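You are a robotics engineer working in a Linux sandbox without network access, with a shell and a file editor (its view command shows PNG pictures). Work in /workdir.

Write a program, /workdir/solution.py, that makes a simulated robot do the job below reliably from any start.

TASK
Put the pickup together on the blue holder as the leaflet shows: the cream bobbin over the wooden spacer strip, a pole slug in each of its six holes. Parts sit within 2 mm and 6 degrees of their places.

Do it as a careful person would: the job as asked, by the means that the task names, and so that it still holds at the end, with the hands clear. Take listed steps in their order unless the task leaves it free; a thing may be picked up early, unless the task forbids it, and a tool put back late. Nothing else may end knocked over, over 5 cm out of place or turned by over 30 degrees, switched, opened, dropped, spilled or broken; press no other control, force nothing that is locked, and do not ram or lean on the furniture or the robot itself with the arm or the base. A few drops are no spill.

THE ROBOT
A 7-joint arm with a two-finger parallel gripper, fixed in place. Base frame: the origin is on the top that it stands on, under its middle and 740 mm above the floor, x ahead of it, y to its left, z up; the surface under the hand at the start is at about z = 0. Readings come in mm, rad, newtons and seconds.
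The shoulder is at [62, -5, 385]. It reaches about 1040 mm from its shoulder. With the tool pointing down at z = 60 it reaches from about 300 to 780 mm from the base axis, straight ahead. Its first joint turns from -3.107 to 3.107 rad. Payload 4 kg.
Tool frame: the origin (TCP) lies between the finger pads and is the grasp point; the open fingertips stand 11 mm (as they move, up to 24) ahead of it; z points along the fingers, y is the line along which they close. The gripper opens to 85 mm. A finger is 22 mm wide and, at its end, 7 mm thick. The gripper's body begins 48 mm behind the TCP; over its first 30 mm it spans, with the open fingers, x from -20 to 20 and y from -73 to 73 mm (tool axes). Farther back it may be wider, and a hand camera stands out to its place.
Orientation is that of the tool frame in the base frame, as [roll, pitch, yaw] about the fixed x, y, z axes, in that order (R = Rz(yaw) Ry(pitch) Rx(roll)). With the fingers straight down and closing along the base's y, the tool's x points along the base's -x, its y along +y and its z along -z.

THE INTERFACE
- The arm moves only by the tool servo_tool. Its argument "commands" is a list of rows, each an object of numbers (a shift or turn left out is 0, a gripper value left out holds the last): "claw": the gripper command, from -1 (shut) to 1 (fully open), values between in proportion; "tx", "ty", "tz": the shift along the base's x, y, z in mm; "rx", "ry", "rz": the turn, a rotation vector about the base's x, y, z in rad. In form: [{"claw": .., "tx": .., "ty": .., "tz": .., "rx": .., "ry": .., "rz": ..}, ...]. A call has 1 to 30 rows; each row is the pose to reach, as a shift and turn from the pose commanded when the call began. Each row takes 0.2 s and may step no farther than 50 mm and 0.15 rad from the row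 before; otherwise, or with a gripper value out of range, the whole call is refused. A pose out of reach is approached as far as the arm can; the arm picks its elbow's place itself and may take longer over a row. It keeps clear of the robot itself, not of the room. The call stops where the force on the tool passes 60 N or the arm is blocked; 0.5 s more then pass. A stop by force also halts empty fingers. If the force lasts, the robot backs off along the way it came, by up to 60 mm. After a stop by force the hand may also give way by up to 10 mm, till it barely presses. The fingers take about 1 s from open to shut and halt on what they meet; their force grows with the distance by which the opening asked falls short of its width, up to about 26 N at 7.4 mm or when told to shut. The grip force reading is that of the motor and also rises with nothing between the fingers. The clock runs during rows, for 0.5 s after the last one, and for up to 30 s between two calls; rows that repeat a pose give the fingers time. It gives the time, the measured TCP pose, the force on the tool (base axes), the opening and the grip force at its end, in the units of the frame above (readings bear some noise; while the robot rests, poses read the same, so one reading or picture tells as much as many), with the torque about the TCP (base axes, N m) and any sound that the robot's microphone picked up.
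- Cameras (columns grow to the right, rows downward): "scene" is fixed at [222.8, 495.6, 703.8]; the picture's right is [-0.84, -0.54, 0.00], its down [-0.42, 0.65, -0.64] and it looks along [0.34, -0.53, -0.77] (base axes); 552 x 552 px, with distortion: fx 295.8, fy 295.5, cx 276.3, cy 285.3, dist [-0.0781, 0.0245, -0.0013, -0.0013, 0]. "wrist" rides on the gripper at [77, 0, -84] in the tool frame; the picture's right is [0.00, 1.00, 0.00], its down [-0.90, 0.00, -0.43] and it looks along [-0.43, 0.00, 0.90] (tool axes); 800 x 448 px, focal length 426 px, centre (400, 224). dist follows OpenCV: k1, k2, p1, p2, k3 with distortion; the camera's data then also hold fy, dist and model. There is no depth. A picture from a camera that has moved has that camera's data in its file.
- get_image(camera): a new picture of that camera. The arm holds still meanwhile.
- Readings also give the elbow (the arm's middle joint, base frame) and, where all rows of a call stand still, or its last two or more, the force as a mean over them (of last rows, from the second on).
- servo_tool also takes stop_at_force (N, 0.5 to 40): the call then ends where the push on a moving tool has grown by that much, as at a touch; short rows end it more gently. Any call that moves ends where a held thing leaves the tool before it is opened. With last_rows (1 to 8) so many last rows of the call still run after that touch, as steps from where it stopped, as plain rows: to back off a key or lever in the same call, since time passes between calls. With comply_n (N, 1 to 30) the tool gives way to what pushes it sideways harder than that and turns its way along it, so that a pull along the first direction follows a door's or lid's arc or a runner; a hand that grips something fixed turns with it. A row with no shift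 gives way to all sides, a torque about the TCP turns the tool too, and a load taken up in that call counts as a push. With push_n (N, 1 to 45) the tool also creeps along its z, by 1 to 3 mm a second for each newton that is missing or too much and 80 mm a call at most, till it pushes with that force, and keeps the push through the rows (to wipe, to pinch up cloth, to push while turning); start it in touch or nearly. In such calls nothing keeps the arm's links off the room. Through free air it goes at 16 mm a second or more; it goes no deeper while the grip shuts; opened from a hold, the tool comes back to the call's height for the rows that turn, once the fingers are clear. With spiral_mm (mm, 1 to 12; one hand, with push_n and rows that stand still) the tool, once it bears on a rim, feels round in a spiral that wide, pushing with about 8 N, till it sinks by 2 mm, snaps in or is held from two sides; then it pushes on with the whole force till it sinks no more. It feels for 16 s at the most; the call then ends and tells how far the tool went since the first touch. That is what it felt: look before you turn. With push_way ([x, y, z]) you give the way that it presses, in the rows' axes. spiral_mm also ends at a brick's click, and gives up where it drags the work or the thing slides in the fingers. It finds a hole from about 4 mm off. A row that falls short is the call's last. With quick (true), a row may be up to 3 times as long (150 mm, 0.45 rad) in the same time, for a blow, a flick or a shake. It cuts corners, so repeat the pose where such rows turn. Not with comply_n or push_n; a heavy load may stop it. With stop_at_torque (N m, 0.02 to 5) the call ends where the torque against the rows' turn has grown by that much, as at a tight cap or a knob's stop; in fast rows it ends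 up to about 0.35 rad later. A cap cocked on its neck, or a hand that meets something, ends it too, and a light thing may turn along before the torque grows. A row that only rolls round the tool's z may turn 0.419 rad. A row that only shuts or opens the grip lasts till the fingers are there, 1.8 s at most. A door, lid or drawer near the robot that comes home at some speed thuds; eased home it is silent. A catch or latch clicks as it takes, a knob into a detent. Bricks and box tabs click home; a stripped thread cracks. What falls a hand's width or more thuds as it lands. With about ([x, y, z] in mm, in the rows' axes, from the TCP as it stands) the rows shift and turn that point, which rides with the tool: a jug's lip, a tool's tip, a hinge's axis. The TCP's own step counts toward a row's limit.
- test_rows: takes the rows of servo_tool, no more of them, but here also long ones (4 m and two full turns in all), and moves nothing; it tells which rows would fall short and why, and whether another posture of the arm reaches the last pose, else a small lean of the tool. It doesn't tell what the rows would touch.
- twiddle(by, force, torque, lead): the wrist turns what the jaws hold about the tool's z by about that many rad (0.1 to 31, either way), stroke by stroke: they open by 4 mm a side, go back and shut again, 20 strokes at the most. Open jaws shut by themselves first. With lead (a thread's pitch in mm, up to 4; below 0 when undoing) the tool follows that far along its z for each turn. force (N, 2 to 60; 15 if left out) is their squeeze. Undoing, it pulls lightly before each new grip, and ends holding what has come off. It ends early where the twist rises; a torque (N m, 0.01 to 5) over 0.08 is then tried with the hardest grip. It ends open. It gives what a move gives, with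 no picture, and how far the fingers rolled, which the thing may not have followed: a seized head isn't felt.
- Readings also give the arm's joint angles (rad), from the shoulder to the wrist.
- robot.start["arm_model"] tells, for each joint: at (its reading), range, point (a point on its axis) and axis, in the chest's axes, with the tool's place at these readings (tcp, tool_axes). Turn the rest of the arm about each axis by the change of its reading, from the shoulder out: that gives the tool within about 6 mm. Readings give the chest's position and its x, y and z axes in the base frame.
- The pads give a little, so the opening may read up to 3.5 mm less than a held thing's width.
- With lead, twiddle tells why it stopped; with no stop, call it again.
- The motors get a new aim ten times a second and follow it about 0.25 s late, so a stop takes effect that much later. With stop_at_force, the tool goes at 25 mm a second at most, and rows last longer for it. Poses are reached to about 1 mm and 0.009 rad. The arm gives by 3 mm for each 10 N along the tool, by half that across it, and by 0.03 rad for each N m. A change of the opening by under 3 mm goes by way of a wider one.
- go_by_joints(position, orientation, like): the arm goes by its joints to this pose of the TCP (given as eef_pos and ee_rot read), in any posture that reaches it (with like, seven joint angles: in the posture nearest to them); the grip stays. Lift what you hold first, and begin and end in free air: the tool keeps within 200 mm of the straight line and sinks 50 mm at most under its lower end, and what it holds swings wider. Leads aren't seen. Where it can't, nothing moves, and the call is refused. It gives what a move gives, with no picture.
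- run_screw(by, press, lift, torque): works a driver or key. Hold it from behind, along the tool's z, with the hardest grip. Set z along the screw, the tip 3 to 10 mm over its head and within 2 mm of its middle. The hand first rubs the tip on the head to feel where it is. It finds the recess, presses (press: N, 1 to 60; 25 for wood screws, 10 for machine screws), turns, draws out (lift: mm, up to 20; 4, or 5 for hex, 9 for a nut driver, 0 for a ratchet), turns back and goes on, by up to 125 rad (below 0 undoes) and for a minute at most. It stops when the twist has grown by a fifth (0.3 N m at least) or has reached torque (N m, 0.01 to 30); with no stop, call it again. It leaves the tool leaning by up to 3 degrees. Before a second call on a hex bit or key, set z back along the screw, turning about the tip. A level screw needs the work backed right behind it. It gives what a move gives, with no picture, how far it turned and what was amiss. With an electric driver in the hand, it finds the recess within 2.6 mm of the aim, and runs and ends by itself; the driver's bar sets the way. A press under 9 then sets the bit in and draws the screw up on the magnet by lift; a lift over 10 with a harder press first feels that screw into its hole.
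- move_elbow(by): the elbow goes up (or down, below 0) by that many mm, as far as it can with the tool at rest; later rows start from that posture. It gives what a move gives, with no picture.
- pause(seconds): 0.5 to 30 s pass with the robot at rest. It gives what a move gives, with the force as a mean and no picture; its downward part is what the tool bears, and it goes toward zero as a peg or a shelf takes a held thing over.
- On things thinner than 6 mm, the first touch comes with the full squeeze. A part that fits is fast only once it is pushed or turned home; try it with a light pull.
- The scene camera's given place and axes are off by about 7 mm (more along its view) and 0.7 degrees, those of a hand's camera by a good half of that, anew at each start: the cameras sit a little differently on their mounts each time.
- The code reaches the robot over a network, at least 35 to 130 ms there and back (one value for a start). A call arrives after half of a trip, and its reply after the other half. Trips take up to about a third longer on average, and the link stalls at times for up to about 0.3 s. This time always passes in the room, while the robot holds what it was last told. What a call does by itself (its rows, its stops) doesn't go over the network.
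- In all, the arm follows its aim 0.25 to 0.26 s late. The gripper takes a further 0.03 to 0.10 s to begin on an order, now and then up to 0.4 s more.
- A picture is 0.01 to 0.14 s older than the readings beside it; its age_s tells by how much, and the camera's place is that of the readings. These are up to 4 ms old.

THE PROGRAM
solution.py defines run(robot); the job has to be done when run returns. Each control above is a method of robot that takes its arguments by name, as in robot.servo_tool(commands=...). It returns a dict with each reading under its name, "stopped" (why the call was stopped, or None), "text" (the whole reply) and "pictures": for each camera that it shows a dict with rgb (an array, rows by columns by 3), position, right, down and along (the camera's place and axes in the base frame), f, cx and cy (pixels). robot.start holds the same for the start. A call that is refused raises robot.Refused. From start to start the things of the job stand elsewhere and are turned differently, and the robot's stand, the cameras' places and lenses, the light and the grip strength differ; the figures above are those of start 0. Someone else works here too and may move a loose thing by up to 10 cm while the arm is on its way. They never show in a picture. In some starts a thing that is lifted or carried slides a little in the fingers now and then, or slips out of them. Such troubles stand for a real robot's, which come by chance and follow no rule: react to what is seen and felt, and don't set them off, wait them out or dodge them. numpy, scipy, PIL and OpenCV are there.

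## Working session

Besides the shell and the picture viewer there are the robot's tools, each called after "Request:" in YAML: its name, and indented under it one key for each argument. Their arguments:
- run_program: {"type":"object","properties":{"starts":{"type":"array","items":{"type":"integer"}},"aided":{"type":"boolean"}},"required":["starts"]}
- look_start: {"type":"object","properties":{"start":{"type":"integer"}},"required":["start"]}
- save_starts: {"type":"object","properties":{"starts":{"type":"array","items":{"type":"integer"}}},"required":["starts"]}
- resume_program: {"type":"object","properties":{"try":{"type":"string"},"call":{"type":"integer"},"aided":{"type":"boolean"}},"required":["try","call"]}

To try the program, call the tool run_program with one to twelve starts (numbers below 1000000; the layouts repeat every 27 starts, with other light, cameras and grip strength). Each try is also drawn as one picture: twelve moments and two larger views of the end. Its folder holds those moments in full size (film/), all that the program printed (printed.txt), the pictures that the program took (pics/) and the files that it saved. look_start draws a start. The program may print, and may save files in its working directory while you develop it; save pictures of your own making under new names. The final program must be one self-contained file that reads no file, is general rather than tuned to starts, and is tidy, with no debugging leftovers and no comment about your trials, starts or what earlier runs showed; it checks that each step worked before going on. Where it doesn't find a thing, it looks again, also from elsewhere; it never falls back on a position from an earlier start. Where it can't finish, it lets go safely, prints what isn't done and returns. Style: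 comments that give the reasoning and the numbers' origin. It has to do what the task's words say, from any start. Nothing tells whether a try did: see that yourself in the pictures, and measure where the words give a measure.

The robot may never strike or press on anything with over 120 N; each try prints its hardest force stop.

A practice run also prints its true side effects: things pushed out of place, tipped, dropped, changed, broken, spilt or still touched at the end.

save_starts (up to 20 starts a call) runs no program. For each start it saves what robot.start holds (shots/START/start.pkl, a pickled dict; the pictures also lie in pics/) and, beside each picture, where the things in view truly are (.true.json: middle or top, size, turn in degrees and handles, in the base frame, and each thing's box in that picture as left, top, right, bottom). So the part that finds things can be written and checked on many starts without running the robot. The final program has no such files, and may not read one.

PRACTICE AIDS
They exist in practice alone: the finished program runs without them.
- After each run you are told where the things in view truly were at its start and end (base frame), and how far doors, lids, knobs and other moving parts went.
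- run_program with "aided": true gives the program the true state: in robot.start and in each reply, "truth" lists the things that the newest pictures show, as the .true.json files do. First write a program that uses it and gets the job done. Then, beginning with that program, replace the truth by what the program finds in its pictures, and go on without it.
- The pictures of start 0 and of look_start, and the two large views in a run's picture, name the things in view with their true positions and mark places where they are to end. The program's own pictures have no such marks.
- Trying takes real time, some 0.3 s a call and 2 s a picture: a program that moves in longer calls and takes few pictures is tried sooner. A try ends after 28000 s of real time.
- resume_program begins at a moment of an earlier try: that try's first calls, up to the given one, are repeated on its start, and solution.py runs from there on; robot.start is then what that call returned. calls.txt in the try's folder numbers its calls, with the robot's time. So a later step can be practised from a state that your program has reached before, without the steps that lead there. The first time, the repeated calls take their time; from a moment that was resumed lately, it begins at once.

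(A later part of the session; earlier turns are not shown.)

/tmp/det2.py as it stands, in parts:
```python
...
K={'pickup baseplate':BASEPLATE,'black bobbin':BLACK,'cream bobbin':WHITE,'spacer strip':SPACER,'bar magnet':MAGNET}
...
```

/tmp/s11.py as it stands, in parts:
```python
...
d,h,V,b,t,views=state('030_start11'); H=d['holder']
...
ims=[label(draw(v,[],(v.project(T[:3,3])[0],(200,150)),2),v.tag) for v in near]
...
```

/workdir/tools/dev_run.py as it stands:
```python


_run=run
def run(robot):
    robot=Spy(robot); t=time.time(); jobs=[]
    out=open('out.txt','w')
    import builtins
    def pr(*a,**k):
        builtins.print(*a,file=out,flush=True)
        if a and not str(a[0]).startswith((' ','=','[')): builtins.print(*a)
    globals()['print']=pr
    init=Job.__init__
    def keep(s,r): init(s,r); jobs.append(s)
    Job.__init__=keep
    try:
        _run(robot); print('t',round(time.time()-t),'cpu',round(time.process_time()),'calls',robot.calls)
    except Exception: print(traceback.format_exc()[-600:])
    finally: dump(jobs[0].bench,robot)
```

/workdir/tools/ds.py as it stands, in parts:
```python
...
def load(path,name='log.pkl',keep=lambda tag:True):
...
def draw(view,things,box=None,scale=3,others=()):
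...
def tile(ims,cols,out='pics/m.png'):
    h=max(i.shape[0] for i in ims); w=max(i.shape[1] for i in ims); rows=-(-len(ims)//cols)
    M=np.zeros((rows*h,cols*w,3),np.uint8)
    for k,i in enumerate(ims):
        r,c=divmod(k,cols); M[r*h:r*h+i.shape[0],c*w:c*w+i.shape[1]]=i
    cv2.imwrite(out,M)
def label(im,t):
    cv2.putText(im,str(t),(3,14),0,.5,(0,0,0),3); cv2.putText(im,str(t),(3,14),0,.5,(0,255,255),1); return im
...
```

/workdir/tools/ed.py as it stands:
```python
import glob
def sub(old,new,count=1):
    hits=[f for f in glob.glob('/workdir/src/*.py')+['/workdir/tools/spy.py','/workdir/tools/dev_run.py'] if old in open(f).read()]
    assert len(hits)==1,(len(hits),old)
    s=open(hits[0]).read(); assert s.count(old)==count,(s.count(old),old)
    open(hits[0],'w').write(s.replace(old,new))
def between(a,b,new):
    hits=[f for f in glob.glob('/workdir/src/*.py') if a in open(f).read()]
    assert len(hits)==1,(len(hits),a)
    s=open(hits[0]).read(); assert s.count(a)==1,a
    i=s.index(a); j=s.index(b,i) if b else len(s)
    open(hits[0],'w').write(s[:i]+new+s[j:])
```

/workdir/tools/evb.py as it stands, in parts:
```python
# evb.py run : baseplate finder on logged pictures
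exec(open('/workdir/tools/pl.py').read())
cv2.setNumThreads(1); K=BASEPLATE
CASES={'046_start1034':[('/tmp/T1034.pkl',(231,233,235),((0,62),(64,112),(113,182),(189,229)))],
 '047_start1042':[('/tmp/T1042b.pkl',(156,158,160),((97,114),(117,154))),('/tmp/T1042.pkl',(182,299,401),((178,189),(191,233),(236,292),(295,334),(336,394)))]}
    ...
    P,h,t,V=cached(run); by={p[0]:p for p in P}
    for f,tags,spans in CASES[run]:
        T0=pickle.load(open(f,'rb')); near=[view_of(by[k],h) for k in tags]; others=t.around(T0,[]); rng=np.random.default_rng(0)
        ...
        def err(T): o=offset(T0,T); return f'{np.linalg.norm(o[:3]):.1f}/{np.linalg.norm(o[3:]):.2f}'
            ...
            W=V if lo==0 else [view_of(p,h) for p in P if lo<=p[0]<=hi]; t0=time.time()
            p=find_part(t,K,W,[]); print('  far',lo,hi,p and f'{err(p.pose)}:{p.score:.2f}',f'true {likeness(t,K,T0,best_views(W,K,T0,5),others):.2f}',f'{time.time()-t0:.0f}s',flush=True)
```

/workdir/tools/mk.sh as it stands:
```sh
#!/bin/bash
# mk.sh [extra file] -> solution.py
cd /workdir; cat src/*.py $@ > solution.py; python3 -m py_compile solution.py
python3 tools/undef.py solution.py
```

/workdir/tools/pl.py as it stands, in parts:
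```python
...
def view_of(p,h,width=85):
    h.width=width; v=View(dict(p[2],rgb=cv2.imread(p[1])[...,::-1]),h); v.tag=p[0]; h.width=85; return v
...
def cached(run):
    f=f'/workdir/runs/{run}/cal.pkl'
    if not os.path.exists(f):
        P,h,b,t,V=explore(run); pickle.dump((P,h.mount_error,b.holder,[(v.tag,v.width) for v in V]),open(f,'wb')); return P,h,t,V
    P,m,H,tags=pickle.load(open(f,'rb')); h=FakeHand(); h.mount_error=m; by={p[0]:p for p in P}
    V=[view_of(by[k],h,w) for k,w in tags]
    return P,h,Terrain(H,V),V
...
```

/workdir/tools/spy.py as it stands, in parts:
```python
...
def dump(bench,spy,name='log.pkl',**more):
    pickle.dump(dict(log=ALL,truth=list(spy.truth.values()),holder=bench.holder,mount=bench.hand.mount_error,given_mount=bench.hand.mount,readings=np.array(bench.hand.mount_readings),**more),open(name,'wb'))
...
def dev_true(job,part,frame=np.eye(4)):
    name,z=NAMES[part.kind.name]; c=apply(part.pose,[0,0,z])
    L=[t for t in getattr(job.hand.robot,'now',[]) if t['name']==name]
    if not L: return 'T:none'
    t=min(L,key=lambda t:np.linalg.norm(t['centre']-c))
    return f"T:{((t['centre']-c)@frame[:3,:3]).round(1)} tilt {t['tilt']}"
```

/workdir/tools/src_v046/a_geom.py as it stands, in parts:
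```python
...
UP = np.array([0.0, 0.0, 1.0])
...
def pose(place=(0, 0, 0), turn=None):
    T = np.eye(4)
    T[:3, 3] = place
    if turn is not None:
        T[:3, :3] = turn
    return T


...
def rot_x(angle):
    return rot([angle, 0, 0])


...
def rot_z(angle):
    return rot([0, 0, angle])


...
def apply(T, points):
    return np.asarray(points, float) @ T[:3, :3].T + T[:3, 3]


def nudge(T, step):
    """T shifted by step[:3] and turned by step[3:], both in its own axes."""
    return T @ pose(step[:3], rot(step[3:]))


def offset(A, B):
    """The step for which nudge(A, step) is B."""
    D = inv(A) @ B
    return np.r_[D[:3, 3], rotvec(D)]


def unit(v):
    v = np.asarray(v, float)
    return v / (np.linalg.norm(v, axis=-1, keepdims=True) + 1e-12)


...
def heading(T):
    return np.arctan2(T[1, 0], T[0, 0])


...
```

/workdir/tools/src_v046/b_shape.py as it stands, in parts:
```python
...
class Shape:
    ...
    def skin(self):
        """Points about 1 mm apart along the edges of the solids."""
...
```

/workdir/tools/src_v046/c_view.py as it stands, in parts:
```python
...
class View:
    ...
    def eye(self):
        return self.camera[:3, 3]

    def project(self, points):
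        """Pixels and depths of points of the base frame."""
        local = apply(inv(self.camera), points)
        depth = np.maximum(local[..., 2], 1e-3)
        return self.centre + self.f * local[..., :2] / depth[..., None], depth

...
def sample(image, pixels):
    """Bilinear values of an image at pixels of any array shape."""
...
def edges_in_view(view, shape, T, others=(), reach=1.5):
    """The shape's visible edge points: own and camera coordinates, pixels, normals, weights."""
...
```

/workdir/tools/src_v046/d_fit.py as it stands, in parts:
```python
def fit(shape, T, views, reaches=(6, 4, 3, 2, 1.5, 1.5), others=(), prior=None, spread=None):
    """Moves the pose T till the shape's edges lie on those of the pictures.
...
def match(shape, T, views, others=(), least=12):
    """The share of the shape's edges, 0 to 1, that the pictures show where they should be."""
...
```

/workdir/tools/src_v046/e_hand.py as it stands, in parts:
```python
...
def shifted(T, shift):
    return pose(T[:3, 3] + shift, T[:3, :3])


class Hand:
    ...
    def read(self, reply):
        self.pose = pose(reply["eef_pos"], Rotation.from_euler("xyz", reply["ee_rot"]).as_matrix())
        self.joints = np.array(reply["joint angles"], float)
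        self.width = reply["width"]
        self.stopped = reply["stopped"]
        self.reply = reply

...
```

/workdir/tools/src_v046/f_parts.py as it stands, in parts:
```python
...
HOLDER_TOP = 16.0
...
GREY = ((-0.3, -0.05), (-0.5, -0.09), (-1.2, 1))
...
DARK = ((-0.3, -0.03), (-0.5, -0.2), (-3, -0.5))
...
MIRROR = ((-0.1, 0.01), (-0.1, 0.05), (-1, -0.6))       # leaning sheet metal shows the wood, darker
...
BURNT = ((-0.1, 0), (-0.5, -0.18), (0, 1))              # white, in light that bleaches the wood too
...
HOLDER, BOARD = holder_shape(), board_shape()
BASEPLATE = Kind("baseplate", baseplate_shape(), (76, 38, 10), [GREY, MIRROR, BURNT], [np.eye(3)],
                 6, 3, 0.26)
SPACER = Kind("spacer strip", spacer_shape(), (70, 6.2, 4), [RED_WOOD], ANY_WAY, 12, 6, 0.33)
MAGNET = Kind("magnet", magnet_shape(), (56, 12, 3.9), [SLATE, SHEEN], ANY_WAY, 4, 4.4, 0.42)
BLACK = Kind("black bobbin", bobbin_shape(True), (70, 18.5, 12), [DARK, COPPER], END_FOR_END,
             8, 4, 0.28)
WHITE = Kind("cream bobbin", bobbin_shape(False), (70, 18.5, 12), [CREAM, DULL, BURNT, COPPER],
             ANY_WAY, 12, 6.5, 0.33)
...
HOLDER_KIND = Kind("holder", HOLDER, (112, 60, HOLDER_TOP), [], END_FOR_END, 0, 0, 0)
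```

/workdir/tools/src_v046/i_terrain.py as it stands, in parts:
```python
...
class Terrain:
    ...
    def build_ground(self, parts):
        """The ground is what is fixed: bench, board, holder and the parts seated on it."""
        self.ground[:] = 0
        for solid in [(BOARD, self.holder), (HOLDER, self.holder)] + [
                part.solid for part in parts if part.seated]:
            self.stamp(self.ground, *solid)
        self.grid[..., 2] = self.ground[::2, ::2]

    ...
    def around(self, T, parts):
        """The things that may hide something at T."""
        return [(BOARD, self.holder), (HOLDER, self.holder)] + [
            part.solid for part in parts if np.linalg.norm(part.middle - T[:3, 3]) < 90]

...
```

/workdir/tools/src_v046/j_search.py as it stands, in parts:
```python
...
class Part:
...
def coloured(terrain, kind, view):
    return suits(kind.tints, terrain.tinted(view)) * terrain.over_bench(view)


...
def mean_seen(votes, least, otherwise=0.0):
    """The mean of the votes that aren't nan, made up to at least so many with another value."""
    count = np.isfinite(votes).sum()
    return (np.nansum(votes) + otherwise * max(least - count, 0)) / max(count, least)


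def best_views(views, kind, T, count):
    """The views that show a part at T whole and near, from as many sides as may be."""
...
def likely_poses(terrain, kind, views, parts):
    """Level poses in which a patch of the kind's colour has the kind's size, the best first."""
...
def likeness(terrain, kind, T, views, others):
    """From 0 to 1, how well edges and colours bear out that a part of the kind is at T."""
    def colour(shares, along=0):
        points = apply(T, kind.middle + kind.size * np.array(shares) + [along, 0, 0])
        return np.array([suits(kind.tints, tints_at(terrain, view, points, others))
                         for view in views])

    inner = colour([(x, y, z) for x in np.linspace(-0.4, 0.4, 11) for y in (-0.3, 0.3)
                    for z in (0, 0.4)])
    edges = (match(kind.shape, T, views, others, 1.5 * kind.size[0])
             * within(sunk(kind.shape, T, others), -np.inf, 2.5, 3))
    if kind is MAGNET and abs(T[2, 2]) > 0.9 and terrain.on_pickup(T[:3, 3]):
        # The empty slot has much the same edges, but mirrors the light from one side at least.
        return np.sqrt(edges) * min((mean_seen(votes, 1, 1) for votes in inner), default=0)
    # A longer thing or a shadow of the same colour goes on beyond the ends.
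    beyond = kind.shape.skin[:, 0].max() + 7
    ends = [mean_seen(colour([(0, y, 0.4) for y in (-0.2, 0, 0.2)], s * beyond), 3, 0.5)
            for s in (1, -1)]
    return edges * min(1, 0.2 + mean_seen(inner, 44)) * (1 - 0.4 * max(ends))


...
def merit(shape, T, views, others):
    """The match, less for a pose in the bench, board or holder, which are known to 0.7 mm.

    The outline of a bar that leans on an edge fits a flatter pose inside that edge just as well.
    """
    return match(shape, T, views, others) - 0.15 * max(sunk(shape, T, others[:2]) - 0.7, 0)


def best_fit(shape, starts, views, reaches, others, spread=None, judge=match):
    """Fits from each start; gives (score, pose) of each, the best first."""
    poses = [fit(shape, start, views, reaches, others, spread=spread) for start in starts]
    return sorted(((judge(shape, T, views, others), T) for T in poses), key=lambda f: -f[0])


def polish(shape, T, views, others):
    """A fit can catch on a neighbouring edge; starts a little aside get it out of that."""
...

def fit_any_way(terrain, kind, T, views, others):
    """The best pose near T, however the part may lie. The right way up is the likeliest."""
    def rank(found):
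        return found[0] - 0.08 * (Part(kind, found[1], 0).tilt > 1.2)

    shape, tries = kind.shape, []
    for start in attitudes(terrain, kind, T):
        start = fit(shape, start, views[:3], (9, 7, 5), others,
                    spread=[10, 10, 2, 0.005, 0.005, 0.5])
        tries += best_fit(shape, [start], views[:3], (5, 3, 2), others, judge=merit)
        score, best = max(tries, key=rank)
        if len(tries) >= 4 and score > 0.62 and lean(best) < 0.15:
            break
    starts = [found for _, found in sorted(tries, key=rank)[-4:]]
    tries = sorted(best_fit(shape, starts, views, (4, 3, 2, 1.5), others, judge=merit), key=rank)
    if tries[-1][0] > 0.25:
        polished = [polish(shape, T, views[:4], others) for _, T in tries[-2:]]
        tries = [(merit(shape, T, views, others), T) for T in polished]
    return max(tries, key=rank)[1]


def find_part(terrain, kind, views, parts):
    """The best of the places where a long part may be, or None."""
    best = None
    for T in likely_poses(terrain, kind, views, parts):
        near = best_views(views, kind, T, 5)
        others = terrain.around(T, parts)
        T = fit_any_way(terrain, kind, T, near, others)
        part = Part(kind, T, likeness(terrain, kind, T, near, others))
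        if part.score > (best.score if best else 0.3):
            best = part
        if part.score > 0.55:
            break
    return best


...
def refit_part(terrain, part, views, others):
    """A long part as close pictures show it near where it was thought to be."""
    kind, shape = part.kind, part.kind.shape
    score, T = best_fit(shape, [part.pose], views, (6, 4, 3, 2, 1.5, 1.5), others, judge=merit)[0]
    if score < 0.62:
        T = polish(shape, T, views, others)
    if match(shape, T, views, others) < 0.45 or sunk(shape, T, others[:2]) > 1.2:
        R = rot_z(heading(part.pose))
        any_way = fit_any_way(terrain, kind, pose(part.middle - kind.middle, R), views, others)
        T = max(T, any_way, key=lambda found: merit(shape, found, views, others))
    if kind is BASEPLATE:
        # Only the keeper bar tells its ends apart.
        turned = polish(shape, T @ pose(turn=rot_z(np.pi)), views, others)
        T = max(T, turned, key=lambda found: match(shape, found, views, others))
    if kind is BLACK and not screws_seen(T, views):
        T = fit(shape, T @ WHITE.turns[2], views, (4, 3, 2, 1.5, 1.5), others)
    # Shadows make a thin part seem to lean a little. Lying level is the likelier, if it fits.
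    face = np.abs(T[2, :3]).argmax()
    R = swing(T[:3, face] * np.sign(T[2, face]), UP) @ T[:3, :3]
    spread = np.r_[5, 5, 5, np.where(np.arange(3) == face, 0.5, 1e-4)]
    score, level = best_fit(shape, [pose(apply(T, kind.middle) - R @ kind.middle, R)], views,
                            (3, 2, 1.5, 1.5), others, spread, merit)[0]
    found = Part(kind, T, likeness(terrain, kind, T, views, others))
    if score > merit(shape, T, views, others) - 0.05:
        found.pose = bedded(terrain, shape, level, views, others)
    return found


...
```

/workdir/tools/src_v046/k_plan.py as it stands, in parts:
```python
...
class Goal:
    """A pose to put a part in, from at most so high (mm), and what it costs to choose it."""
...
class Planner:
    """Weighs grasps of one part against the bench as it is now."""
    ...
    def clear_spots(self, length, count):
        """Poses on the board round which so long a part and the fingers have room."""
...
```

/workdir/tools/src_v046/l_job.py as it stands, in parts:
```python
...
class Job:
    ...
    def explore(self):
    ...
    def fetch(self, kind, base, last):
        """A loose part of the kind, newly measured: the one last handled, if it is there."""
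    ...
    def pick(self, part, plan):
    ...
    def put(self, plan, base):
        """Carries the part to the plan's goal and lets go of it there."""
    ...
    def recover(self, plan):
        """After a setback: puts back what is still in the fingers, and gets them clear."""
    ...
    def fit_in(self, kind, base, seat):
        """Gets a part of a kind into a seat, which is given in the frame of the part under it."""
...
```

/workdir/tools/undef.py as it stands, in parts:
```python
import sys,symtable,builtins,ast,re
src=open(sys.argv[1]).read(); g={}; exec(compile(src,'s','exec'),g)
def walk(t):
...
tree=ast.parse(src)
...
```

```bash
cd /workdir && cat > /tmp/e.py <<'E'
exec(open('/workdir/tools/ed.py').read())
sub('''def fit_any_way(terrain, kind, T, views, others):
''','''def either_end(T, views, others):
    """The baseplate's best pose near T, or turned end for end.

    Only the keeper bar tells its ends apart. Its long edges lie 6 mm from one another, so that a
    fit can take one for the next, and make up for it by a roll.
    """
    shape = BASEPLATE.shape
    starts = [nudge(T @ pose(turn=turn), [0, y, 0, roll, 0, 0])
              for turn in END_FOR_END for y in (0, 5, -5) for roll in (0, 0.3, -0.3)]
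    tries = best_fit(shape, starts, views[:4], (6, 4, 3, 2, 1.5), others, judge=merit)
    return max(T, polish(shape, tries[0][1], views[:4], others),
               key=lambda found: merit(shape, found, views, others))


def fit_any_way(terrain, kind, T, views, others):
''')
sub('''        T = fit_any_way(terrain, kind, T, near, others)
''','''        T = fit_any_way(terrain, kind, T, near, others)
        if kind is BASEPLATE and match(kind.shape, T, near, others) > 0.2:
            T = either_end(T, near, others)
''')
sub('''        # Only the keeper bar tells its ends apart.
        turned = polish(shape, T @ pose(turn=rot_z(np.pi)), views, others)
        T = max(T, turned, key=lambda found: match(shape, found, views, others))
''','''        T = either_end(T, views, others)
''')
sub("(76, 38, 10), [GREY, MIRROR, BURNT], [np.eye(3)],\n                 6, 3, 0.26)","(76, 38, 10), [GREY, DARK, MIRROR, BURNT],\n                 [np.eye(3)], 6, 3, 0.26)")
E
python3 /tmp/e.py; (timeout 560 python3 tools/evb.py 046_start1034 > /tmp/o1 2>&1 & timeout 560 python3 tools/evb.py 047_start1042 > /tmp/o2 2>&1; wait); cat /tmp/o1 /tmp/o2
```

```text
046_start1034 (231, 233, 235) 0.0/0.00:0.64 0.0/0.00:0.65 0.0/0.00:0.64 0.0/0.00:0.64 0.0/0.00:0.64 0.0/0.00:0.64 0.0/0.00:0.64 0.0/0.00:0.64 0.0/0.00:0.64 0.0/0.00:0.64 7.0s
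  far 0 62 None true 0.42 24s
  far 64 112 1.9/0.01:0.51 true 0.47 23s
  far 113 182 0.5/0.02:0.55 true 0.44 26s
  far 189 229 1.8/0.02:0.48 true 0.43 23s
047_start1042 (156, 158, 160) 0.0/0.00:0.51 0.0/0.00:0.50 0.0/0.00:0.51 0.0/0.00:0.50 0.0/0.00:0.50 0.7/0.04:0.46 0.9/0.05:0.53 0.0/0.00:0.51 0.7/0.04:0.47 1.0/0.05:0.53 7.3s
  far 97 114 None true 0.46 18s
  far 117 154 0.3/0.01:0.62 true 0.61 13s
047_start1042 (182, 299, 401) 1.5/0.03:0.30 0.4/0.00:0.32 5.8/0.53:0.10 1.0/0.02:0.29 0.9/0.02:0.29 0.9/0.01:0.31 0.7/0.04:0.25 1.9/0.04:0.28 0.7/0.01:0.30 1.0/0.01:0.31 8.0s
  far 178 189 None true 0.23 16s
  far 191 233 None true 0.27 24s
  far 236 292 None true 0.25 20s
  far 295 334 None true 0.28 28s
  far 336 394 None true 0.30 18s
```

```bash
cd /workdir && cat > /tmp/a.py <<'E'
exec(open('/workdir/tools/pl.py').read())
cv2.setNumThreads(1); K=BASEPLATE
run,f=sys.argv[1:3]; spans=eval(sys.argv[3])
P,h,t,V=cached(run); T0=pickle.load(open(f,'rb')); c=apply(T0,K.middle); ims=[]
for lo,hi in spans:
    W=V if lo==0 else [view_of(p,h) for p in P if lo<=p[0]<=hi]
    print('views',lo,hi)
    for n,T in enumerate(likely_poses(t,K,W,[])):
        d=np.linalg.norm((apply(T,K.middle)-c)[:2])
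        if d<22:
            nv=best_views(W,K,T,5); o=t.around(T,[]); F=fit_any_way(t,K,T,nv,o); E=either_end(F,nv,o)
            print('  near',n,apply(T,K.middle)-c,np.degrees(heading(T)).round(),[v.tag for v in nv],offset(T0,F),round(match(K.shape,F,nv,o),2),offset(T0,E),round(match(K.shape,E,nv,o),2),round(likeness(t,K,E,nv,o),2),'true',round(match(K.shape,T0,nv,o),2),round(likeness(t,K,T0,nv,o),2))
    nv=best_views(W,K,T0,5)
    for v in nv:
        px=v.project(c[None])[0][0]; im=draw(v,[],(px,(180,180)),1)
        vv=copy(v); vv.rgb=np.repeat(np.uint8(255*coloured(t,K,v))[...,None],3,2); ims+= [label(im,v.tag),draw(vv,[],(px,(180,180)),1)]
    ims+=[0*ims[0]]*(-len(ims)%10)
if len(sys.argv)>4: tile([cv2.resize(i,(140,140)) for i in ims],10)
E
(timeout 560 python3 /tmp/a.py 046_start1034 /tmp/T1034.pkl "[(0,62)]" > /tmp/o1 2>&1; timeout 200 python3 /tmp/a.py 047_start1042 /tmp/T1042b.pkl "[(97,114)]" >> /tmp/o1 2>&1) & timeout 560 python3 /tmp/a.py 047_start1042 /tmp/T1042.pkl "((178,189),(191,233),(236,292),(295,334))" 1 > /tmp/o2 2>&1; wait; cat /tmp/o1 /tmp/o2
```

```text
views 0 62
  near 0 [-3.62 -0.92 -2.85] -10.0 [57, 55, 17, 60, 4] [ 2.74  3.32 -1.77  0.01 -0.23 -3.12] 0.27 [ 1.97  3.16 -1.86  0.02 -0.23 -3.11] 0.28 0.25 true 0.44 0.42
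views 97 114
  near 0 [ 0.32  8.51 -3.15] -180.0 [101, 99, 108, 112, 110] [-1.37 -8.91 14.67 -1.59  0.01 -0.  ] 0.2 [-1.6  -8.79 18.93 -1.82  0.02 -0.  ] 0.22 0.18 true 0.53 0.46
views 178 189
views 191 233
  near 7 [-2.08  7.52 -3.16] 0.0 [193, 225, 191, 227, 219] [ 1.71 -1.05  2.91 -0.15 -0.01  0.04] 0.32 [ 0.49 -1.67  1.04  0.01 -0.1  -3.12] 0.45 0.2 true 0.61 0.27
views 236 292
views 295 334
  near 7 [ 1.92  5.52 -3.16] 5.0 [299, 328, 297, 330, 326] [-1.99 -9.92  5.79 -0.13 -1.16 -2.89] 0.18 [-1.01 -3.68 -0.38 -0.01 -0.47 -3.11] 0.31 0.15 true 0.63 0.28
```

View /workdir/pics/m.png

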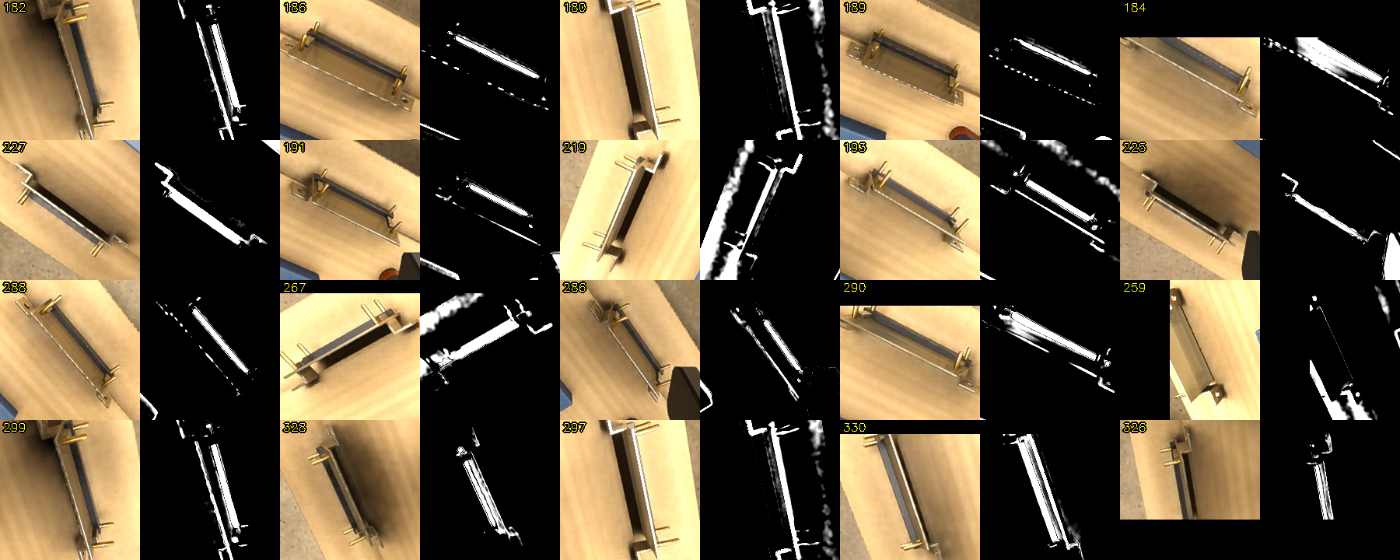

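```bash
cd /workdir && cat > /tmp/e.py <<'E'
exec(open('/workdir/tools/ed.py').read())
sub('''    return edges * min(1, 0.2 + mean_seen(inner, 44)) * (1 - 0.4 * max(ends))
''','''    # The baseplate can mirror any colour, but nothing else has its many edges.
    anyway = 0.7 if kind is BASEPLATE else 0.2
    return edges * min(1, anyway + mean_seen(inner, 44)) * (1 - 0.4 * max(ends))
''')
E
python3 /tmp/e.py
python3 - <<'E'
s=open('/workdir/tools/evb.py').read()
s=s.replace("    for f,tags,spans in CASES[run]:","    known=[]\n    for kind in (BLACK,WHITE,MAGNET):\n        p=find_part(t,kind,V,known)\n        if p: known.append(p)\n    for f,tags,spans in CASES[run]:").replace("p=find_part(t,K,W,[]); print('  far',lo,hi,p and f'{err(p.pose)}:{p.score:.2f}',","p=find_part(t,K,W,known); r=p and refit_part(t,p,near,others); print('  far',lo,hi,p and f'{err(p.pose)}:{p.score:.2f} > {err(r.pose)}:{r.score:.2f}',")
open('/workdir/tools/evb.py','w').write(s)
E
export NOCLOSE=1; (timeout 560 python3 tools/evb.py 046_start1034 > /tmp/o1 2>&1 & timeout 560 python3 tools/evb.py 047_start1042 > /tmp/o2 2>&1; wait); cat /tmp/o1 /tmp/o2
```

```text
046_start1034 (231, 233, 235) 0.0s
  far 0 62 None true 0.44 21s
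  far 64 112 1.9/0.01:0.51 > 0.0/0.00:0.64 true 0.47 24s
  far 113 182 0.5/0.02:0.55 > 0.6/0.03:0.64 true 0.44 23s
  far 189 229 1.8/0.02:0.48 > 0.6/0.03:0.64 true 0.43 21s
047_start1042 (156, 158, 160) 0.0s
  far 97 114 None true 0.46 17s
  far 117 154 0.3/0.01:0.63 > 0.0/0.00:0.60 true 0.62 14s
047_start1042 (182, 299, 401) 0.0s
  far 178 189 1.3/0.02:0.54 > 1.0/0.02:0.60 true 0.50 25s
  far 191 233 2.0/3.12:0.41 > 1.9/3.14:0.36 true 0.56 30s
  far 236 292 None true 0.51 15s
  far 295 334 None true 0.58 23s
  far 336 394 None true 0.57 16s
```

```bash
cd /workdir && sed -n 1,58p src/c_view.py; sed -n 75,144p src/b_shape.py; grep -n "def nudge" -A12 src/a_geom.py
```

```text
# ---------------------------------------------------------------------------------------------
# Pictures of the hand camera, and the fit of a shape's pose to their edges.
# ---------------------------------------------------------------------------------------------

class View:
    """A picture of the hand camera. Its place is the given one times the mount's error."""

    def __init__(self, picture, hand):
        self.rgb = np.ascontiguousarray(picture["rgb"], np.uint8)
        axes = np.array([picture["right"], picture["down"], picture["along"]], float).T
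        self.given = pose(picture["position"], Rotation.from_matrix(axes).as_matrix())
        self.f = picture["f"]
        self.centre = np.array([picture["cx"], picture["cy"]], float) - 0.5
        self.size = np.array(self.rgb.shape[1::-1])
        self.hand = hand
        self.width = hand.width
        self.fingers = gripper_shape(hand.width)
        self.bare = None

    @cached_property
    def image(self):
        return cv2.GaussianBlur(self.rgb.astype(np.float32) / 255, (0, 0), 0.6)

    @cached_property
    def unhidden(self):
        """1 where the fingers leave the picture free."""
        mask = np.ones(self.rgb.shape[:2], np.float32)
        for corners in self.fingers.prisms:
            hull = cv2.convexHull(self.project(apply(self.tool, corners))[0].astype(np.int32))
            cv2.polylines(cv2.fillConvexPoly(mask, hull, 0), [hull], True, 0, 9)
        return mask

    @property
    def tool(self):
        """The tool's pose; steadier than the pose among the readings."""
        return self.given @ inv(self.hand.mount)

    @property
    def camera(self):
        return self.given @ self.hand.mount_error

    @property
    def eye(self):
        return self.camera[:3, 3]

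    def project(self, points):
        """Pixels and depths of points of the base frame."""
        local = apply(inv(self.camera), points)
        depth = np.maximum(local[..., 2], 1e-3)
        return self.centre + self.f * local[..., :2] / depth[..., None], depth

    def inside(self, pixels, margin=2):
        return ((pixels > margin) & (pixels < self.size - 1 - margin)).all(-1)

    def shows(self, points):
        """Pixels of points, and whether each is in the picture and clear of the fingers."""
        """A bar with half round ends, whose middles lie at x = +-half."""
        for z, face, weight in ((zs[1], 1, top), (zs[0], -1, foot)):
            for s in (1, -1):
                self.line((-half, s * radius, z), (half, s * radius, z), face * UP, (0, s, 0),
                          weight, zs[1] - zs[0])
                self._arc(s * half, 0, z, radius, -s * np.pi / 2, np.pi, face, weight,
                          zs[1] - zs[0])
        if wall:
            self.rounds += [(s * half, 0, radius, *zs, s, wall) for s in (1, -1)]
        angle = np.linspace(-np.pi / 2, np.pi / 2, 6)
        end = np.c_[half + radius * np.cos(angle), radius * np.sin(angle)]
        self.prism(np.vstack([end, -end]), *zs)
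        return self

    def peg(self, x, y, radius, zs, wall=1.0):
        self.rounds.append((x, y, radius, *zs, 0, wall))
        angle = np.arange(8) * np.pi / 4
        self.prism(np.c_[x + radius * np.cos(angle), y + radius * np.sin(angle)], *zs)
        return self

    def ring(self, x, y, z, radius, face=1, weight=1.0, height=0.0):
        """A circle on a face that looks up (1) or down (-1): a hole's rim, or a peg's so high."""
        self._arc(x, y, z, radius, 0, 2 * np.pi, face, weight, height)
        return self

    def outline(self, eye, blur):
        """Points, tangents and weights of the edges that an eye (given in own axes) sees.

        An edge inside the outline is left out where its wall looks narrower than the blur (mm):
        the search would take the wall's other edge for it.
        """
        points, tangents, normal_a, normal_b, weight, height = np.split(
            self.edges, [3, 6, 9, 12, 13], axis=1)
        to_eye = unit(eye - points)
        facing = np.c_[(normal_a * to_eye).sum(1), (normal_b * to_eye).sum(1)]
        inner = (facing.min(1) > 0) & (height[:, 0] > 0)
        seen = (facing.max(1) > 0) & ~(inner & (height[:, 0] * facing[:, 1] < blur))
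        rows = [np.c_[points, tangents, weight][seen]]
        for x, y, radius, z0, z1, end, weight in self.rounds:
            far = np.hypot(eye[0] - x, eye[1] - y)
            if far < 1.5 * radius:
                continue
            count = max(2, int((z1 - z0) / min(self.spacing, 1.5) + 0.73))
            z = z0 + (z1 - z0) * (np.arange(count) + 0.5) / count
            for s in (1, -1):
                angle = np.arctan2(eye[1] - y, eye[0] - x) + s * np.arccos(radius / far)
                if end * np.cos(angle) >= 0:
                    row = np.tile([x + radius * np.cos(angle), y + radius * np.sin(angle), 0,
                                   0, 0, 1, weight], (count, 1))
                    row[:, 2] = z
                    rows.append(row)
        rows = np.vstack(rows)
        rows = rows[~self.hides(rows[:, :3], eye)]
        return rows[:, :3], rows[:, 3:6], rows[:, 6]

    def hides(self, points, eye, grow=-0.1):
        """Whether a solid, grown by so much, lies between each point and the eye (own axes)."""
        normals, limits = self.solids[..., :3], self.solids[..., 3] + grow
        room = limits - np.tensordot(points, normals, (1, 2))
        rate = room - (limits - normals @ eye)
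        with np.errstate(divide="ignore", invalid="ignore"):
            at = room / rate
        enters = np.where(rate < 0, at, 0).max(2).clip(0)
        leaves = np.where(rate > 0, at, np.where((rate == 0) & (room < 0), -1, 1)).min(2)
        return (enters < leaves.clip(None, 1)).any(1)

    def distance(self, points):
        """About how far the points (own axes) lie outside the solids; below 0 inside."""
        beyond = np.tensordot(points, self.solids[..., :3], (1, 2)) - self.solids[..., 3]
        return beyond.max(2).min(1)
67:def nudge(T, step):
68-    """T shifted by step[:3] and turned by step[3:], both in its own axes."""
69-    return T @ pose(step[:3], rot(step[3:]))
70-
71-
72-def offset(A, B):
73-    """The step for which nudge(A, step) is B."""
74-    D = inv(A) @ B
75-    return np.r_[D[:3, 3], rotvec(D)]
76-
77-
78-def unit(v):
79-    v = np.asarray(v, float)
```

```bash
cd /workdir && cat > /tmp/e.py <<'E'
exec(open('/workdir/tools/ed.py').read())
between('def either_end(T, views, others):','def fit_any_way(','''def edginess(view):
    """For each pixel, by how much it shows more of an edge than its surroundings do."""
    slope = np.linalg.norm(np.dstack(np.gradient(view.image, axis=(0, 1))), axis=2)
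    contrast = slope / (view.image.mean(2) + 0.2)
    clear = contrast ** 2 / (contrast ** 2 + 0.1 ** 2)
    return cv2.GaussianBlur(clear, (0, 0), 0.7) - cv2.GaussianBlur(clear, (0, 0), 5)


def any_roll(terrain, kind, T, views, others):
    """The best pose that has about the long axis of T.

    A fit gets that axis right, but can take one long edge for the next, and the baseplate's one
    end for the other. So all rolls are tried, at all places within 12 mm that are near the ground.
    """
    shape, middle, tries = kind.shape, apply(T, kind.middle), []
    aside = np.arange(-12, 12.1, 0.8)[:, None] * unit(np.cross(UP, T[:3, 0]))
    ground = terrain.read(terrain.ground, apply(T, shape.skin[::5]) + aside[::5, None])
    images = {view: edginess(view) for view in views[:4]}
    for turn in END_FOR_END if kind is BASEPLATE else END_FOR_END[:1]:
        for roll in np.arange(48) * np.pi / 24:
            R = T[:3, :3] @ turn @ rot_x(roll)
            start = pose(middle - R @ kind.middle, R)
            rises = (np.arange(ground.min(), min(ground.max(), ground.min() + 25) + 1.5, 0.9)
                     - apply(start, shape.skin)[:, 2].min())
            shifts = (aside + rises[:, None, None] * UP).reshape(-1, 3)
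            votes, total = 0, kind.size[0]
            for view, image in images.items():
                points, *_, weights = edges_in_view(view, shape, shifted(start, rises.mean() * UP))
                pixels = view.project(apply(start, points) + shifts[:, None])[0]
                votes, total = votes + sample(image, pixels) @ weights, total + weights.sum()
            tries.append((np.max(votes) / total, shifted(start, shifts[np.argmax(votes)])))
    starts = [start for _, start in sorted(tries, key=lambda found: found[0])[-10:]]
    _, best = best_fit(shape, starts, views, (4, 3, 2, 1.5), others, judge=merit)[0]
    return max(T, polish(shape, best, views[:4], others),
               key=lambda found: merit(shape, found, views, others))


''')
sub("T = either_end(T, near, others)","T = any_roll(terrain, kind, T, near, others)")
sub("T = either_end(T, views, others)","T = any_roll(terrain, kind, T, views, others)")
E
python3 /tmp/e.py
cat > /tmp/a.py <<'E'
exec(open('/workdir/tools/pl.py').read())
cv2.setNumThreads(1); K=BASEPLATE
run=sys.argv[1]
P,h,t,V=cached(run); known=[]
for kind in (BLACK,WHITE,MAGNET):
    p=find_part(t,kind,V,known)
    if p: known.append(p)
for f,spans in eval(sys.argv[2]):
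  T0=pickle.load(open(f,'rb')); c=apply(T0,K.middle)
  def err(T): o=offset(T0,T); return f'{np.linalg.norm(apply(T,K.middle)-c):.1f}/{np.linalg.norm(o[3:]):.2f}'
  for lo,hi in spans:
    W=V if lo==0 else [view_of(p,h) for p in P if lo<=p[0]<=hi]
    print('views',lo,hi)
    for n,T in enumerate(likely_poses(t,K,W,known)):
        d=np.linalg.norm((apply(T,K.middle)-c)[:2])
        if d<22:
            nv=best_views(W,K,T,5); o=t.around(T,[]); F=fit_any_way(t,K,T,nv,o); t0=time.time(); E=any_roll(t,K,F,nv,o)
            print('  near',n,apply(T,K.middle)-c,np.degrees(heading(T)).round(),[v.tag for v in nv],err(F),round(match(K.shape,F,nv,o),2),err(E),round(match(K.shape,E,nv,o),2),round(likeness(t,K,E,nv,o),2),'true',round(match(K.shape,T0,nv,o),2),f'{time.time()-t0:.1f}s',flush=True)
E
timeout 560 python3 /tmp/a.py 046_start1034 "[('/tmp/T1034.pkl',((0,62),(64,112),(113,182),(189,229)))]" > /tmp/o1 2>&1 & timeout 560 python3 /tmp/a.py 047_start1042 "[('/tmp/T1042b.pkl',((97,114),(117,154))),('/tmp/T1042.pkl',((178,189),(191,233),(236,292),(295,334),(336,394),(397,436)))]" > /tmp/o2 2>&1; wait; cat /tmp/o1 /tmp/o2
```

```text
views 0 62
  near 0 [-3.62 -0.92 -2.85] -10.0 [57, 55, 17, 60, 4] 5.2/3.13 0.27 0.7/0.03 0.52 0.52 true 0.44 3.3s
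views 64 112
  near 0 [-5.62 -2.92 -2.85] -10.0 [105, 101, 103, 108, 99] 9.1/3.12 0.24 11.9/2.87 0.42 0.42 true 0.47 2.6s
views 113 182
  near 0 [-1.62 -0.92 -2.85] -10.0 [177, 149, 179, 175, 143] 0.6/0.02 0.55 0.6/0.02 0.55 0.55 true 0.44 2.5s
views 189 229
  near 0 [-7.62 -0.92 -2.85] -10.0 [214, 216] 7.1/0.22 0.44 20.7/2.80 0.54 0.54 true 0.43 1.2s
  near 4 [20.38 -6.91 -2.85] -10.0 [214, 216] 26.5/0.30 0.21 21.4/3.12 0.45 0.34 true 0.43 1.6s
views 97 114
  near 0 [ 0.32  8.51 -3.15] -180.0 [101, 99, 108, 112, 110] 10.4/1.59 0.2 0.8/0.01 0.62 0.53 true 0.53 3.1s
views 117 154
  near 0 [ 4.32 -3.49  4.98] -180.0 [147, 138, 149, 145, 140] 0.2/0.01 0.69 0.2/0.01 0.69 0.63 true 0.67 2.8s
views 178 189
  near 7 [ 5.92  7.52 -3.16] 0.0 [182, 186, 180, 189, 184] 7.0/0.28 0.21 11.6/3.14 0.33 0.29 true 0.56 2.6s
views 191 233
  near 4 [-2.08  7.52 -3.16] 0.0 [193, 225, 191, 227, 219] 3.3/0.15 0.32 0.6/0.01 0.63 0.59 true 0.61 3.3s
views 236 292
views 295 334
  near 4 [ 1.92  5.52 -3.16] 5.0 [299, 328, 297, 330, 326] 8.0/3.11 0.18 3.9/3.11 0.3 0.27 true 0.63 3.3s
views 336 394
views 397 436
```

```bash
cd /workdir && cat > /tmp/prep.py <<'E'
exec(open('/workdir/tools/pl.py').read())
cv2.setNumThreads(1); K=BASEPLATE
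run=sys.argv[1]
P,h,t,V=cached(run); cases=[]
for f,spans in eval(sys.argv[2]):
  T0=pickle.load(open(f,'rb')); c=apply(T0,K.middle); rng=np.random.default_rng(1)
  for lo,hi in spans:
    W=V if lo==0 else [view_of(p,h) for p in P if lo<=p[0]<=hi]
    for k in range(3):
        T=pose([*(c[:2]+rng.normal(size=2)*[4,5]),rng.choice([0,8.7])],rot_z(heading(T0)+rng.normal()*0.04+np.pi*rng.integers(2)))
        nv=best_views(W,K,T,5); o=t.around(T,[]); F=fit_any_way(t,K,T,nv,o)
        cases.append((T0,T,F,[(v.tag,v.width) for v in nv]))
pickle.dump(cases,open(f'/tmp/cases_{run}.pkl','wb'))
E
timeout 560 python3 /tmp/prep.py 046_start1034 "[('/tmp/T1034.pkl',((0,62),(64,112),(113,182),(184,229)))]" > /tmp/o1 2>&1 & timeout 560 python3 /tmp/prep.py 047_start1042 "[('/tmp/T1042b.pkl',((97,114),(117,154))),('/tmp/T1042.pkl',((178,189),(191,233),(236,292),(295,334),(336,394),(397,436)))]" > /tmp/o2 2>&1; wait; cat /tmp/o1 /tmp/o2
cat > /tmp/a.py <<'E'
exec(open('/workdir/tools/pl.py').read())
cv2.setNumThreads(1); K=BASEPLATE
run=sys.argv[1]
P,h,t,V=cached(run); by={p[0]:p for p in P}; ok=n=0; t0=time.time()
for T0,T,F,tags in pickle.load(open(f'/tmp/cases_{run}.pkl','rb'))[eval(sys.argv[2])]:
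    nv=[view_of(by[k],h,w) for k,w in tags]; o=t.around(T,[]); c=apply(T0,K.middle)
    def err(T): return np.r_[(apply(T,K.middle)-c)@T0[:3,:3],np.linalg.norm(offset(T0,T)[3:]),np.linalg.norm(np.cross(T[:3,0],T0[:3,0]))].round(2)
    E=any_roll(t,K,F,nv,o); good=np.linalg.norm(err(E)[:3])<3 and err(E)[3]<0.15; ok+=good; n+=1
    if not good: print([k for k,w in tags],err(F),round(match(K.shape,F,nv,o),2),err(E),round(merit(K.shape,E,nv,o),2),'true',round(merit(K.shape,fit(K.shape,T0,nv,(2,1.5),o),nv,o),2),flush=True)
print(ok,n,(time.time()-t0)/n)
E
cat > /tmp/go.sh <<'E'
cd /workdir; (timeout 560 python3 /tmp/a.py 046_start1034 "slice(0,99)"; timeout 200 python3 /tmp/a.py 047_start1042 "slice(0,6)") > /tmp/o1 2>&1 & timeout 560 python3 /tmp/a.py 047_start1042 "slice(6,99)" > /tmp/o2 2>&1; wait; cat /tmp/o1 /tmp/o2
E
bash /tmp/go.sh
```

```text
[105, 101, 103, 108, 99] [1.56 5.32 4.94 3.14 0.01] 0.24 [ 2.02  5.55 11.29  2.95  0.01] 0.42 true 0.44
[177, 149, 175, 179, 143] [ 7.67  9.59 -4.3   3.13  0.02] 0.23 [ 7.02 -0.76 -0.4   0.02  0.02] 0.24 true 0.54
10 12 2.809778094291687
6 6 3.3050482670466104
18 18 3.4724205334981284
```

```bash
cd /workdir && cat > /tmp/e.py <<'E'
exec(open('/workdir/tools/ed.py').read())
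sub('''    starts = [start for _, start in sorted(tries, key=lambda found: found[0])[-10:]]
''','''    starts = [start @ pose([along, 0, 0]) for along in (0, 6, -6)
              for _, start in sorted(tries, key=lambda found: found[0])[-8:]]
''')
E
python3 /tmp/e.py; bash /tmp/go.sh
cat > tools/dev_drop.py <<'E'


def _tip(self, plate, rolls, edge):
    """practice only: lays the baseplate down in odd ways"""
    holder = Part(HOLDER_KIND, self.bench.holder, 1)
    for roll in rolls:
        plate = self.fetch(BASEPLATE, holder, plate)
        planner = Planner(self.bench, self.terrain, plate, self.parts, [])
        R = rot_x(roll); rest = pose(-(BASEPLATE.shape.skin @ R[2]).min() * UP, R)
        spots = planner.clear_spots(76, 8)
        goals = [Goal(T @ pose(turn=rot_z(h)) @ rest, 10, 0) for T in spots for h in (0, np.pi)]
        plan = planner.plan(goals)
        print('TIP', roll, plan is not None)
        if plan is None: continue
        try:
            self.pick(plate, plan); self.put(plan, holder)
        except Setback as s:
            print('TIP setback', s); self.recover(plan)
    if plate in self.parts:
        self.parts.remove(plate); self.lost = plate.middle + [25, -20, 0]
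    self.terrain.build_ground(self.parts); self.failed = []

def _build(self):
    self.explore()
    holder = Part(HOLDER_KIND, self.bench.holder, 1); plate = None
    for rolls in MODES:
        if plate: plate.seated = False; self.terrain.build_ground(self.parts)
        _tip(self, plate, rolls, False)
        c = self.hand.robot.calls
        plate = self.fit_in(BASEPLATE, holder, pose([0, 0, HOLDER_TOP]))
        print('SEATED', rolls, self.hand.robot.calls - c, 'calls', dev_true(self, plate))
Job.build = _build
MODES = [(1.75,), (-1.75,), (1.75, 3.14), (-0.75,)]
E
tools/mk.sh tools/spy.py tools/dev_drop.py tools/dev_run.py | grep -v "in top"
```

```text
[105, 101, 103, 108, 99] [1.56 5.32 4.94 3.14 0.01] 0.24 [-3.32  5.4  11.18  2.95  0.02] 0.43 true 0.44
11 12 3.8361911177635193
6 6 4.172326485315959
18 18 4.410531361897786
```

Request:
run_program:
  starts: [7,9]
  aided: true

```text
start 7: the program ran to its end; ended at 1082 s after 690 calls; force stops 0; side effects: none; picture: runs/048_start7/film.png
truly, at the start (base frame, mm): pickup baseplate middle [568.0, 406.0, 20.0], turned 88.0 degrees; bar magnet middle [491.0, 502.0, 8.0], turned 121.0 degrees; spacer strip middle [610.0, 331.0, 19.0], turned 180.0 degrees; black bobbin middle [520.0, 230.0, 6.0], turned 135.0 degrees; cream bobbin middle [332.0, 512.0, 6.0], turned -9.0 degrees; pole slug middle [534.0, 342.0, 16.0], turned -88.0 degrees; pole slug middle [481.0, 349.0, 16.0], turned -113.0 degrees; pole slug middle [452.0, 316.0, 16.0], turned 91.0 degrees; tailpiece middle [503.0, 160.0, 7.0], turned 164.0 degrees; string box middle [405.0, 172.0, 9.0], turned -177.0 degrees; knob box middle [405.0, 250.0, 11.0], turned 176.0 degrees; thumbwheel middle [510.0, 60.0,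 25.0], turned 180.0 degrees; saddle bridge middle [583.0, 190.0, 7.0], turned -177.0 degrees; pick tin middle [405.0, 96.0, 9.0], turned 178.0 degrees; dome knob middle [583.0, 90.0, 9.0], turned -180.0 degrees; thumbwheel middle [510.0, 20.0, 25.0], turned 180.0 degrees
truly, at the end (base frame, mm): pickup baseplate middle [580.0, 402.0, 24.0], turned 1.0 degrees; bar magnet middle [491.0, 502.0, 8.0], turned 121.0 degrees; spacer strip middle [610.0, 331.0, 19.0], turned -180.0 degrees; black bobbin middle [520.0, 230.0, 6.0], turned 135.0 degrees; cream bobbin middle [332.0, 512.0, 6.0], turned -9.0 degrees; pickup holder middle [470.0, 395.0, 20.0], turned -180.0 degrees; pickup parts board middle [470.0, 395.0, 9.0], turned -180.0 degrees; saddle bridge middle [583.0, 190.0, 7.0], turned -177.0 degrees; leaflet middle [966.0, 408.0, 133.0], turned 179.0 degrees; knob box middle [405.0, 250.0, 11.0], turned 176.0 degrees; tailpiece middle [504.0, 159.0, 7.0], turned 166.0 degrees; dome knob middle [583.0, 90.0, 9.0], turned -180.0 degrees; string box middle [422.0, 145.0, 9.0], turned 177.0 degrees; guitar body middle [843.0, 97.0, 32.0], turned -180.0 degrees; thumbwheel middle [510.0, 60.0, 25.0], turned 180.0 degrees
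truly, parts that move: green mailer left front ear turns from 90 (shut) to 0 (open) degrees: -0 at the start, -0 to -0 on the way, -0 at the end; green mailer left inner wall turns from 90 (shut) to 0 (open) degrees: -0 at the start, -0 to -0 on the way, -0 at the end; green mailer left wall top turns from 90 (shut) to 0 (open) degrees: -0 at the start, -0 to -0 on the way, -0 at the end; green mailer left outer wall turns from 90 (shut) to 0 (open) degrees: -0 at the start, -0 to -0 on the way, -0 at the end; green mailer front wall turns from 90 (shut) to 0 (open) degrees: 0 at the start, 0 to 0 on the way, 0 at the end; green mailer left back ear turns from 90 (shut) to 0 (open) degrees: 0 at the start, 0 to 0 on the way, 0 at the end; green mailer back wall turns from 90 (shut) to 0 (open) degrees: -0 at the start, -0 to -0 on the way, -0 at the end; green mailer right front ear turns from 90 (shut) to 0 (open) degrees: -0 at the start, -0 to -0 on the way, -0 at the end
TIP 1.75 True
baseplate: it wasn't found
baseplate: the fingers have no room at it
baseplate: the fingers have no room at it
baseplate: it isn't under the fingers
baseplate: the fingers didn't get it
baseplate: the fingers didn't get it
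baseplate: it wasn't found
baseplate: the fingers didn't get it
baseplate: it wasn't found
Stopped: the baseplate couldn't be put in.
Not in place: baseplate, spacer strip, magnet, black bobbin, cream bobbin, pole slug, pole slug, pole slug, pole slug, pole slug, pole slug.
t 1689 cpu 397 calls 690

start 9: the program ran to its end; ended at 647 s after 439 calls; force stops 0; side effects: none; picture: runs/048_start9/film.png
truly, at the start (base frame, mm): pickup baseplate middle [743.0, -120.0, 20.0], turned 135.0 degrees; bar magnet middle [723.0, -213.0, 14.0], turned 115.0 degrees; spacer strip middle [665.0, -197.0, 19.0], turned 135.0 degrees; black bobbin middle [584.0, -203.0, 6.0], turned -43.0 degrees; cream bobbin middle [513.0, 2.0, 15.0], turned 178.0 degrees; pole slug middle [518.0, -164.0, 7.0], turned 16.0 degrees; pole slug middle [403.0, -11.0, 7.0], turned 150.0 degrees; pole slug middle [764.0, -87.0, 16.0], turned 178.0 degrees; thumbwheel middle [403.0, -318.0, 25.0], turned 135.0 degrees; thumbwheel middle [375.0, -346.0, 25.0], turned 135.0 degrees; switch tip middle [347.0, -375.0, 23.0], turned 135.0 degrees; thumbwheel block middle [375.0, -346.0, 15.0], turned 135.0 degrees; pick tin middle [354.0, -218.0, 9.0], turned 133.0 degrees; dome knob middle [435.0, -389.0, 9.0], turned 135.0 degrees; dome knob middle [476.0, -348.0, 9.0], turned 135.0 degrees; dome knob middle [394.0, -430.0, 9.0], turned 135.0 degrees
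truly, at the end (base frame, mm): pickup baseplate middle [612.0, -53.0, 36.0], turned 135.0 degrees; bar magnet middle [723.0, -214.0, 14.0], turned 115.0 degrees; spacer strip middle [665.0, -197.0, 19.0], turned 135.0 degrees; black bobbin middle [584.0, -203.0, 6.0], turned -43.0 degrees; cream bobbin middle [513.0, 2.0, 15.0], turned 178.0 degrees; pole slug middle [658.0, -119.0, 16.0], turned 81.0 degrees; pole slug middle [518.0, -164.0, 7.0], turned 16.0 degrees; pole slug middle [764.0, -87.0, 16.0], turned 178.0 degrees; pickup holder middle [611.0, -53.0, 20.0], turned 135.0 degrees; pickup parts board middle [612.0, -53.0, 9.0], turned 135.0 degrees; knob box middle [463.0, -109.0, 11.0], turned 131.0 degrees; tailpiece middle [502.0, -233.0, 7.0], turned 132.0 degrees; saddle bridge middle [547.0, -278.0, 7.0], turned 138.0 degrees; string box middle [408.0, -165.0, 9.0], turned 138.0 degrees; green mailer left inner wall middle [333.0, -85.0, 2.0], turned to -0.0 degrees (shut 90.0, open 0.0); green mailer left front ear middle [334.0, 27.0, 2.0], turned to -0.0 degrees (shut 90.0, open 0.0)
truly, parts that move: green mailer left front ear turns from 90 (shut) to 0 (open) degrees: -0 at the start, -0 to -0 on the way, -0 at the end; green mailer left inner wall turns from 90 (shut) to 0 (open) degrees: -0 at the start, -0 to -0 on the way, -0 at the end; green mailer left wall top turns from 90 (shut) to 0 (open) degrees: -0 at the start, -0 to -0 on the way, -0 at the end; green mailer left outer wall turns from 90 (shut) to 0 (open) degrees: -0 at the start, -0 to -0 on the way, -0 at the end; green mailer left back ear turns from 90 (shut) to 0 (open) degrees: 0 at the start, 0 to 0 on the way, 0 at the end; green mailer front wall turns from 90 (shut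) to 0 (open) degrees: 0 at the start, 0 to 0 on the way, 0 at the end; green mailer back wall turns from 90 (shut) to 0 (open) degrees: -0 at the start, -0 to -0 on the way, -0 at the end; green mailer right front ear turns from 90 (shut) to 0 (open) degrees: -0 at the start, -0 to -0 on the way, -0 at the end
TIP 1.75 True
SEATED (1.75,) 79 calls T:[-0.3 -0.2  0.5] tilt 0
TIP -1.75 True
SEATED (-1.75,) 77 calls T:[ 0.  -0.3  0.5] tilt 0
TIP 1.75 True
TIP 3.14 True
TIP setback stopped in row 8: the held thing left the tool; the commanded pose is now the measured one
SEATED (1.75, 3.14) 50 calls T:[-0.3 -0.4  0.5] tilt 0
TIP -0.75 True
SEATED (-0.75,) 51 calls T:[ 0.4 -0.7  0.5] tilt 0
Not in place: spacer strip, magnet, black bobbin, cream bobbin, pole slug, pole slug, pole slug, pole slug, pole slug, pole slug.
t 932 cpu 158 calls 439
```

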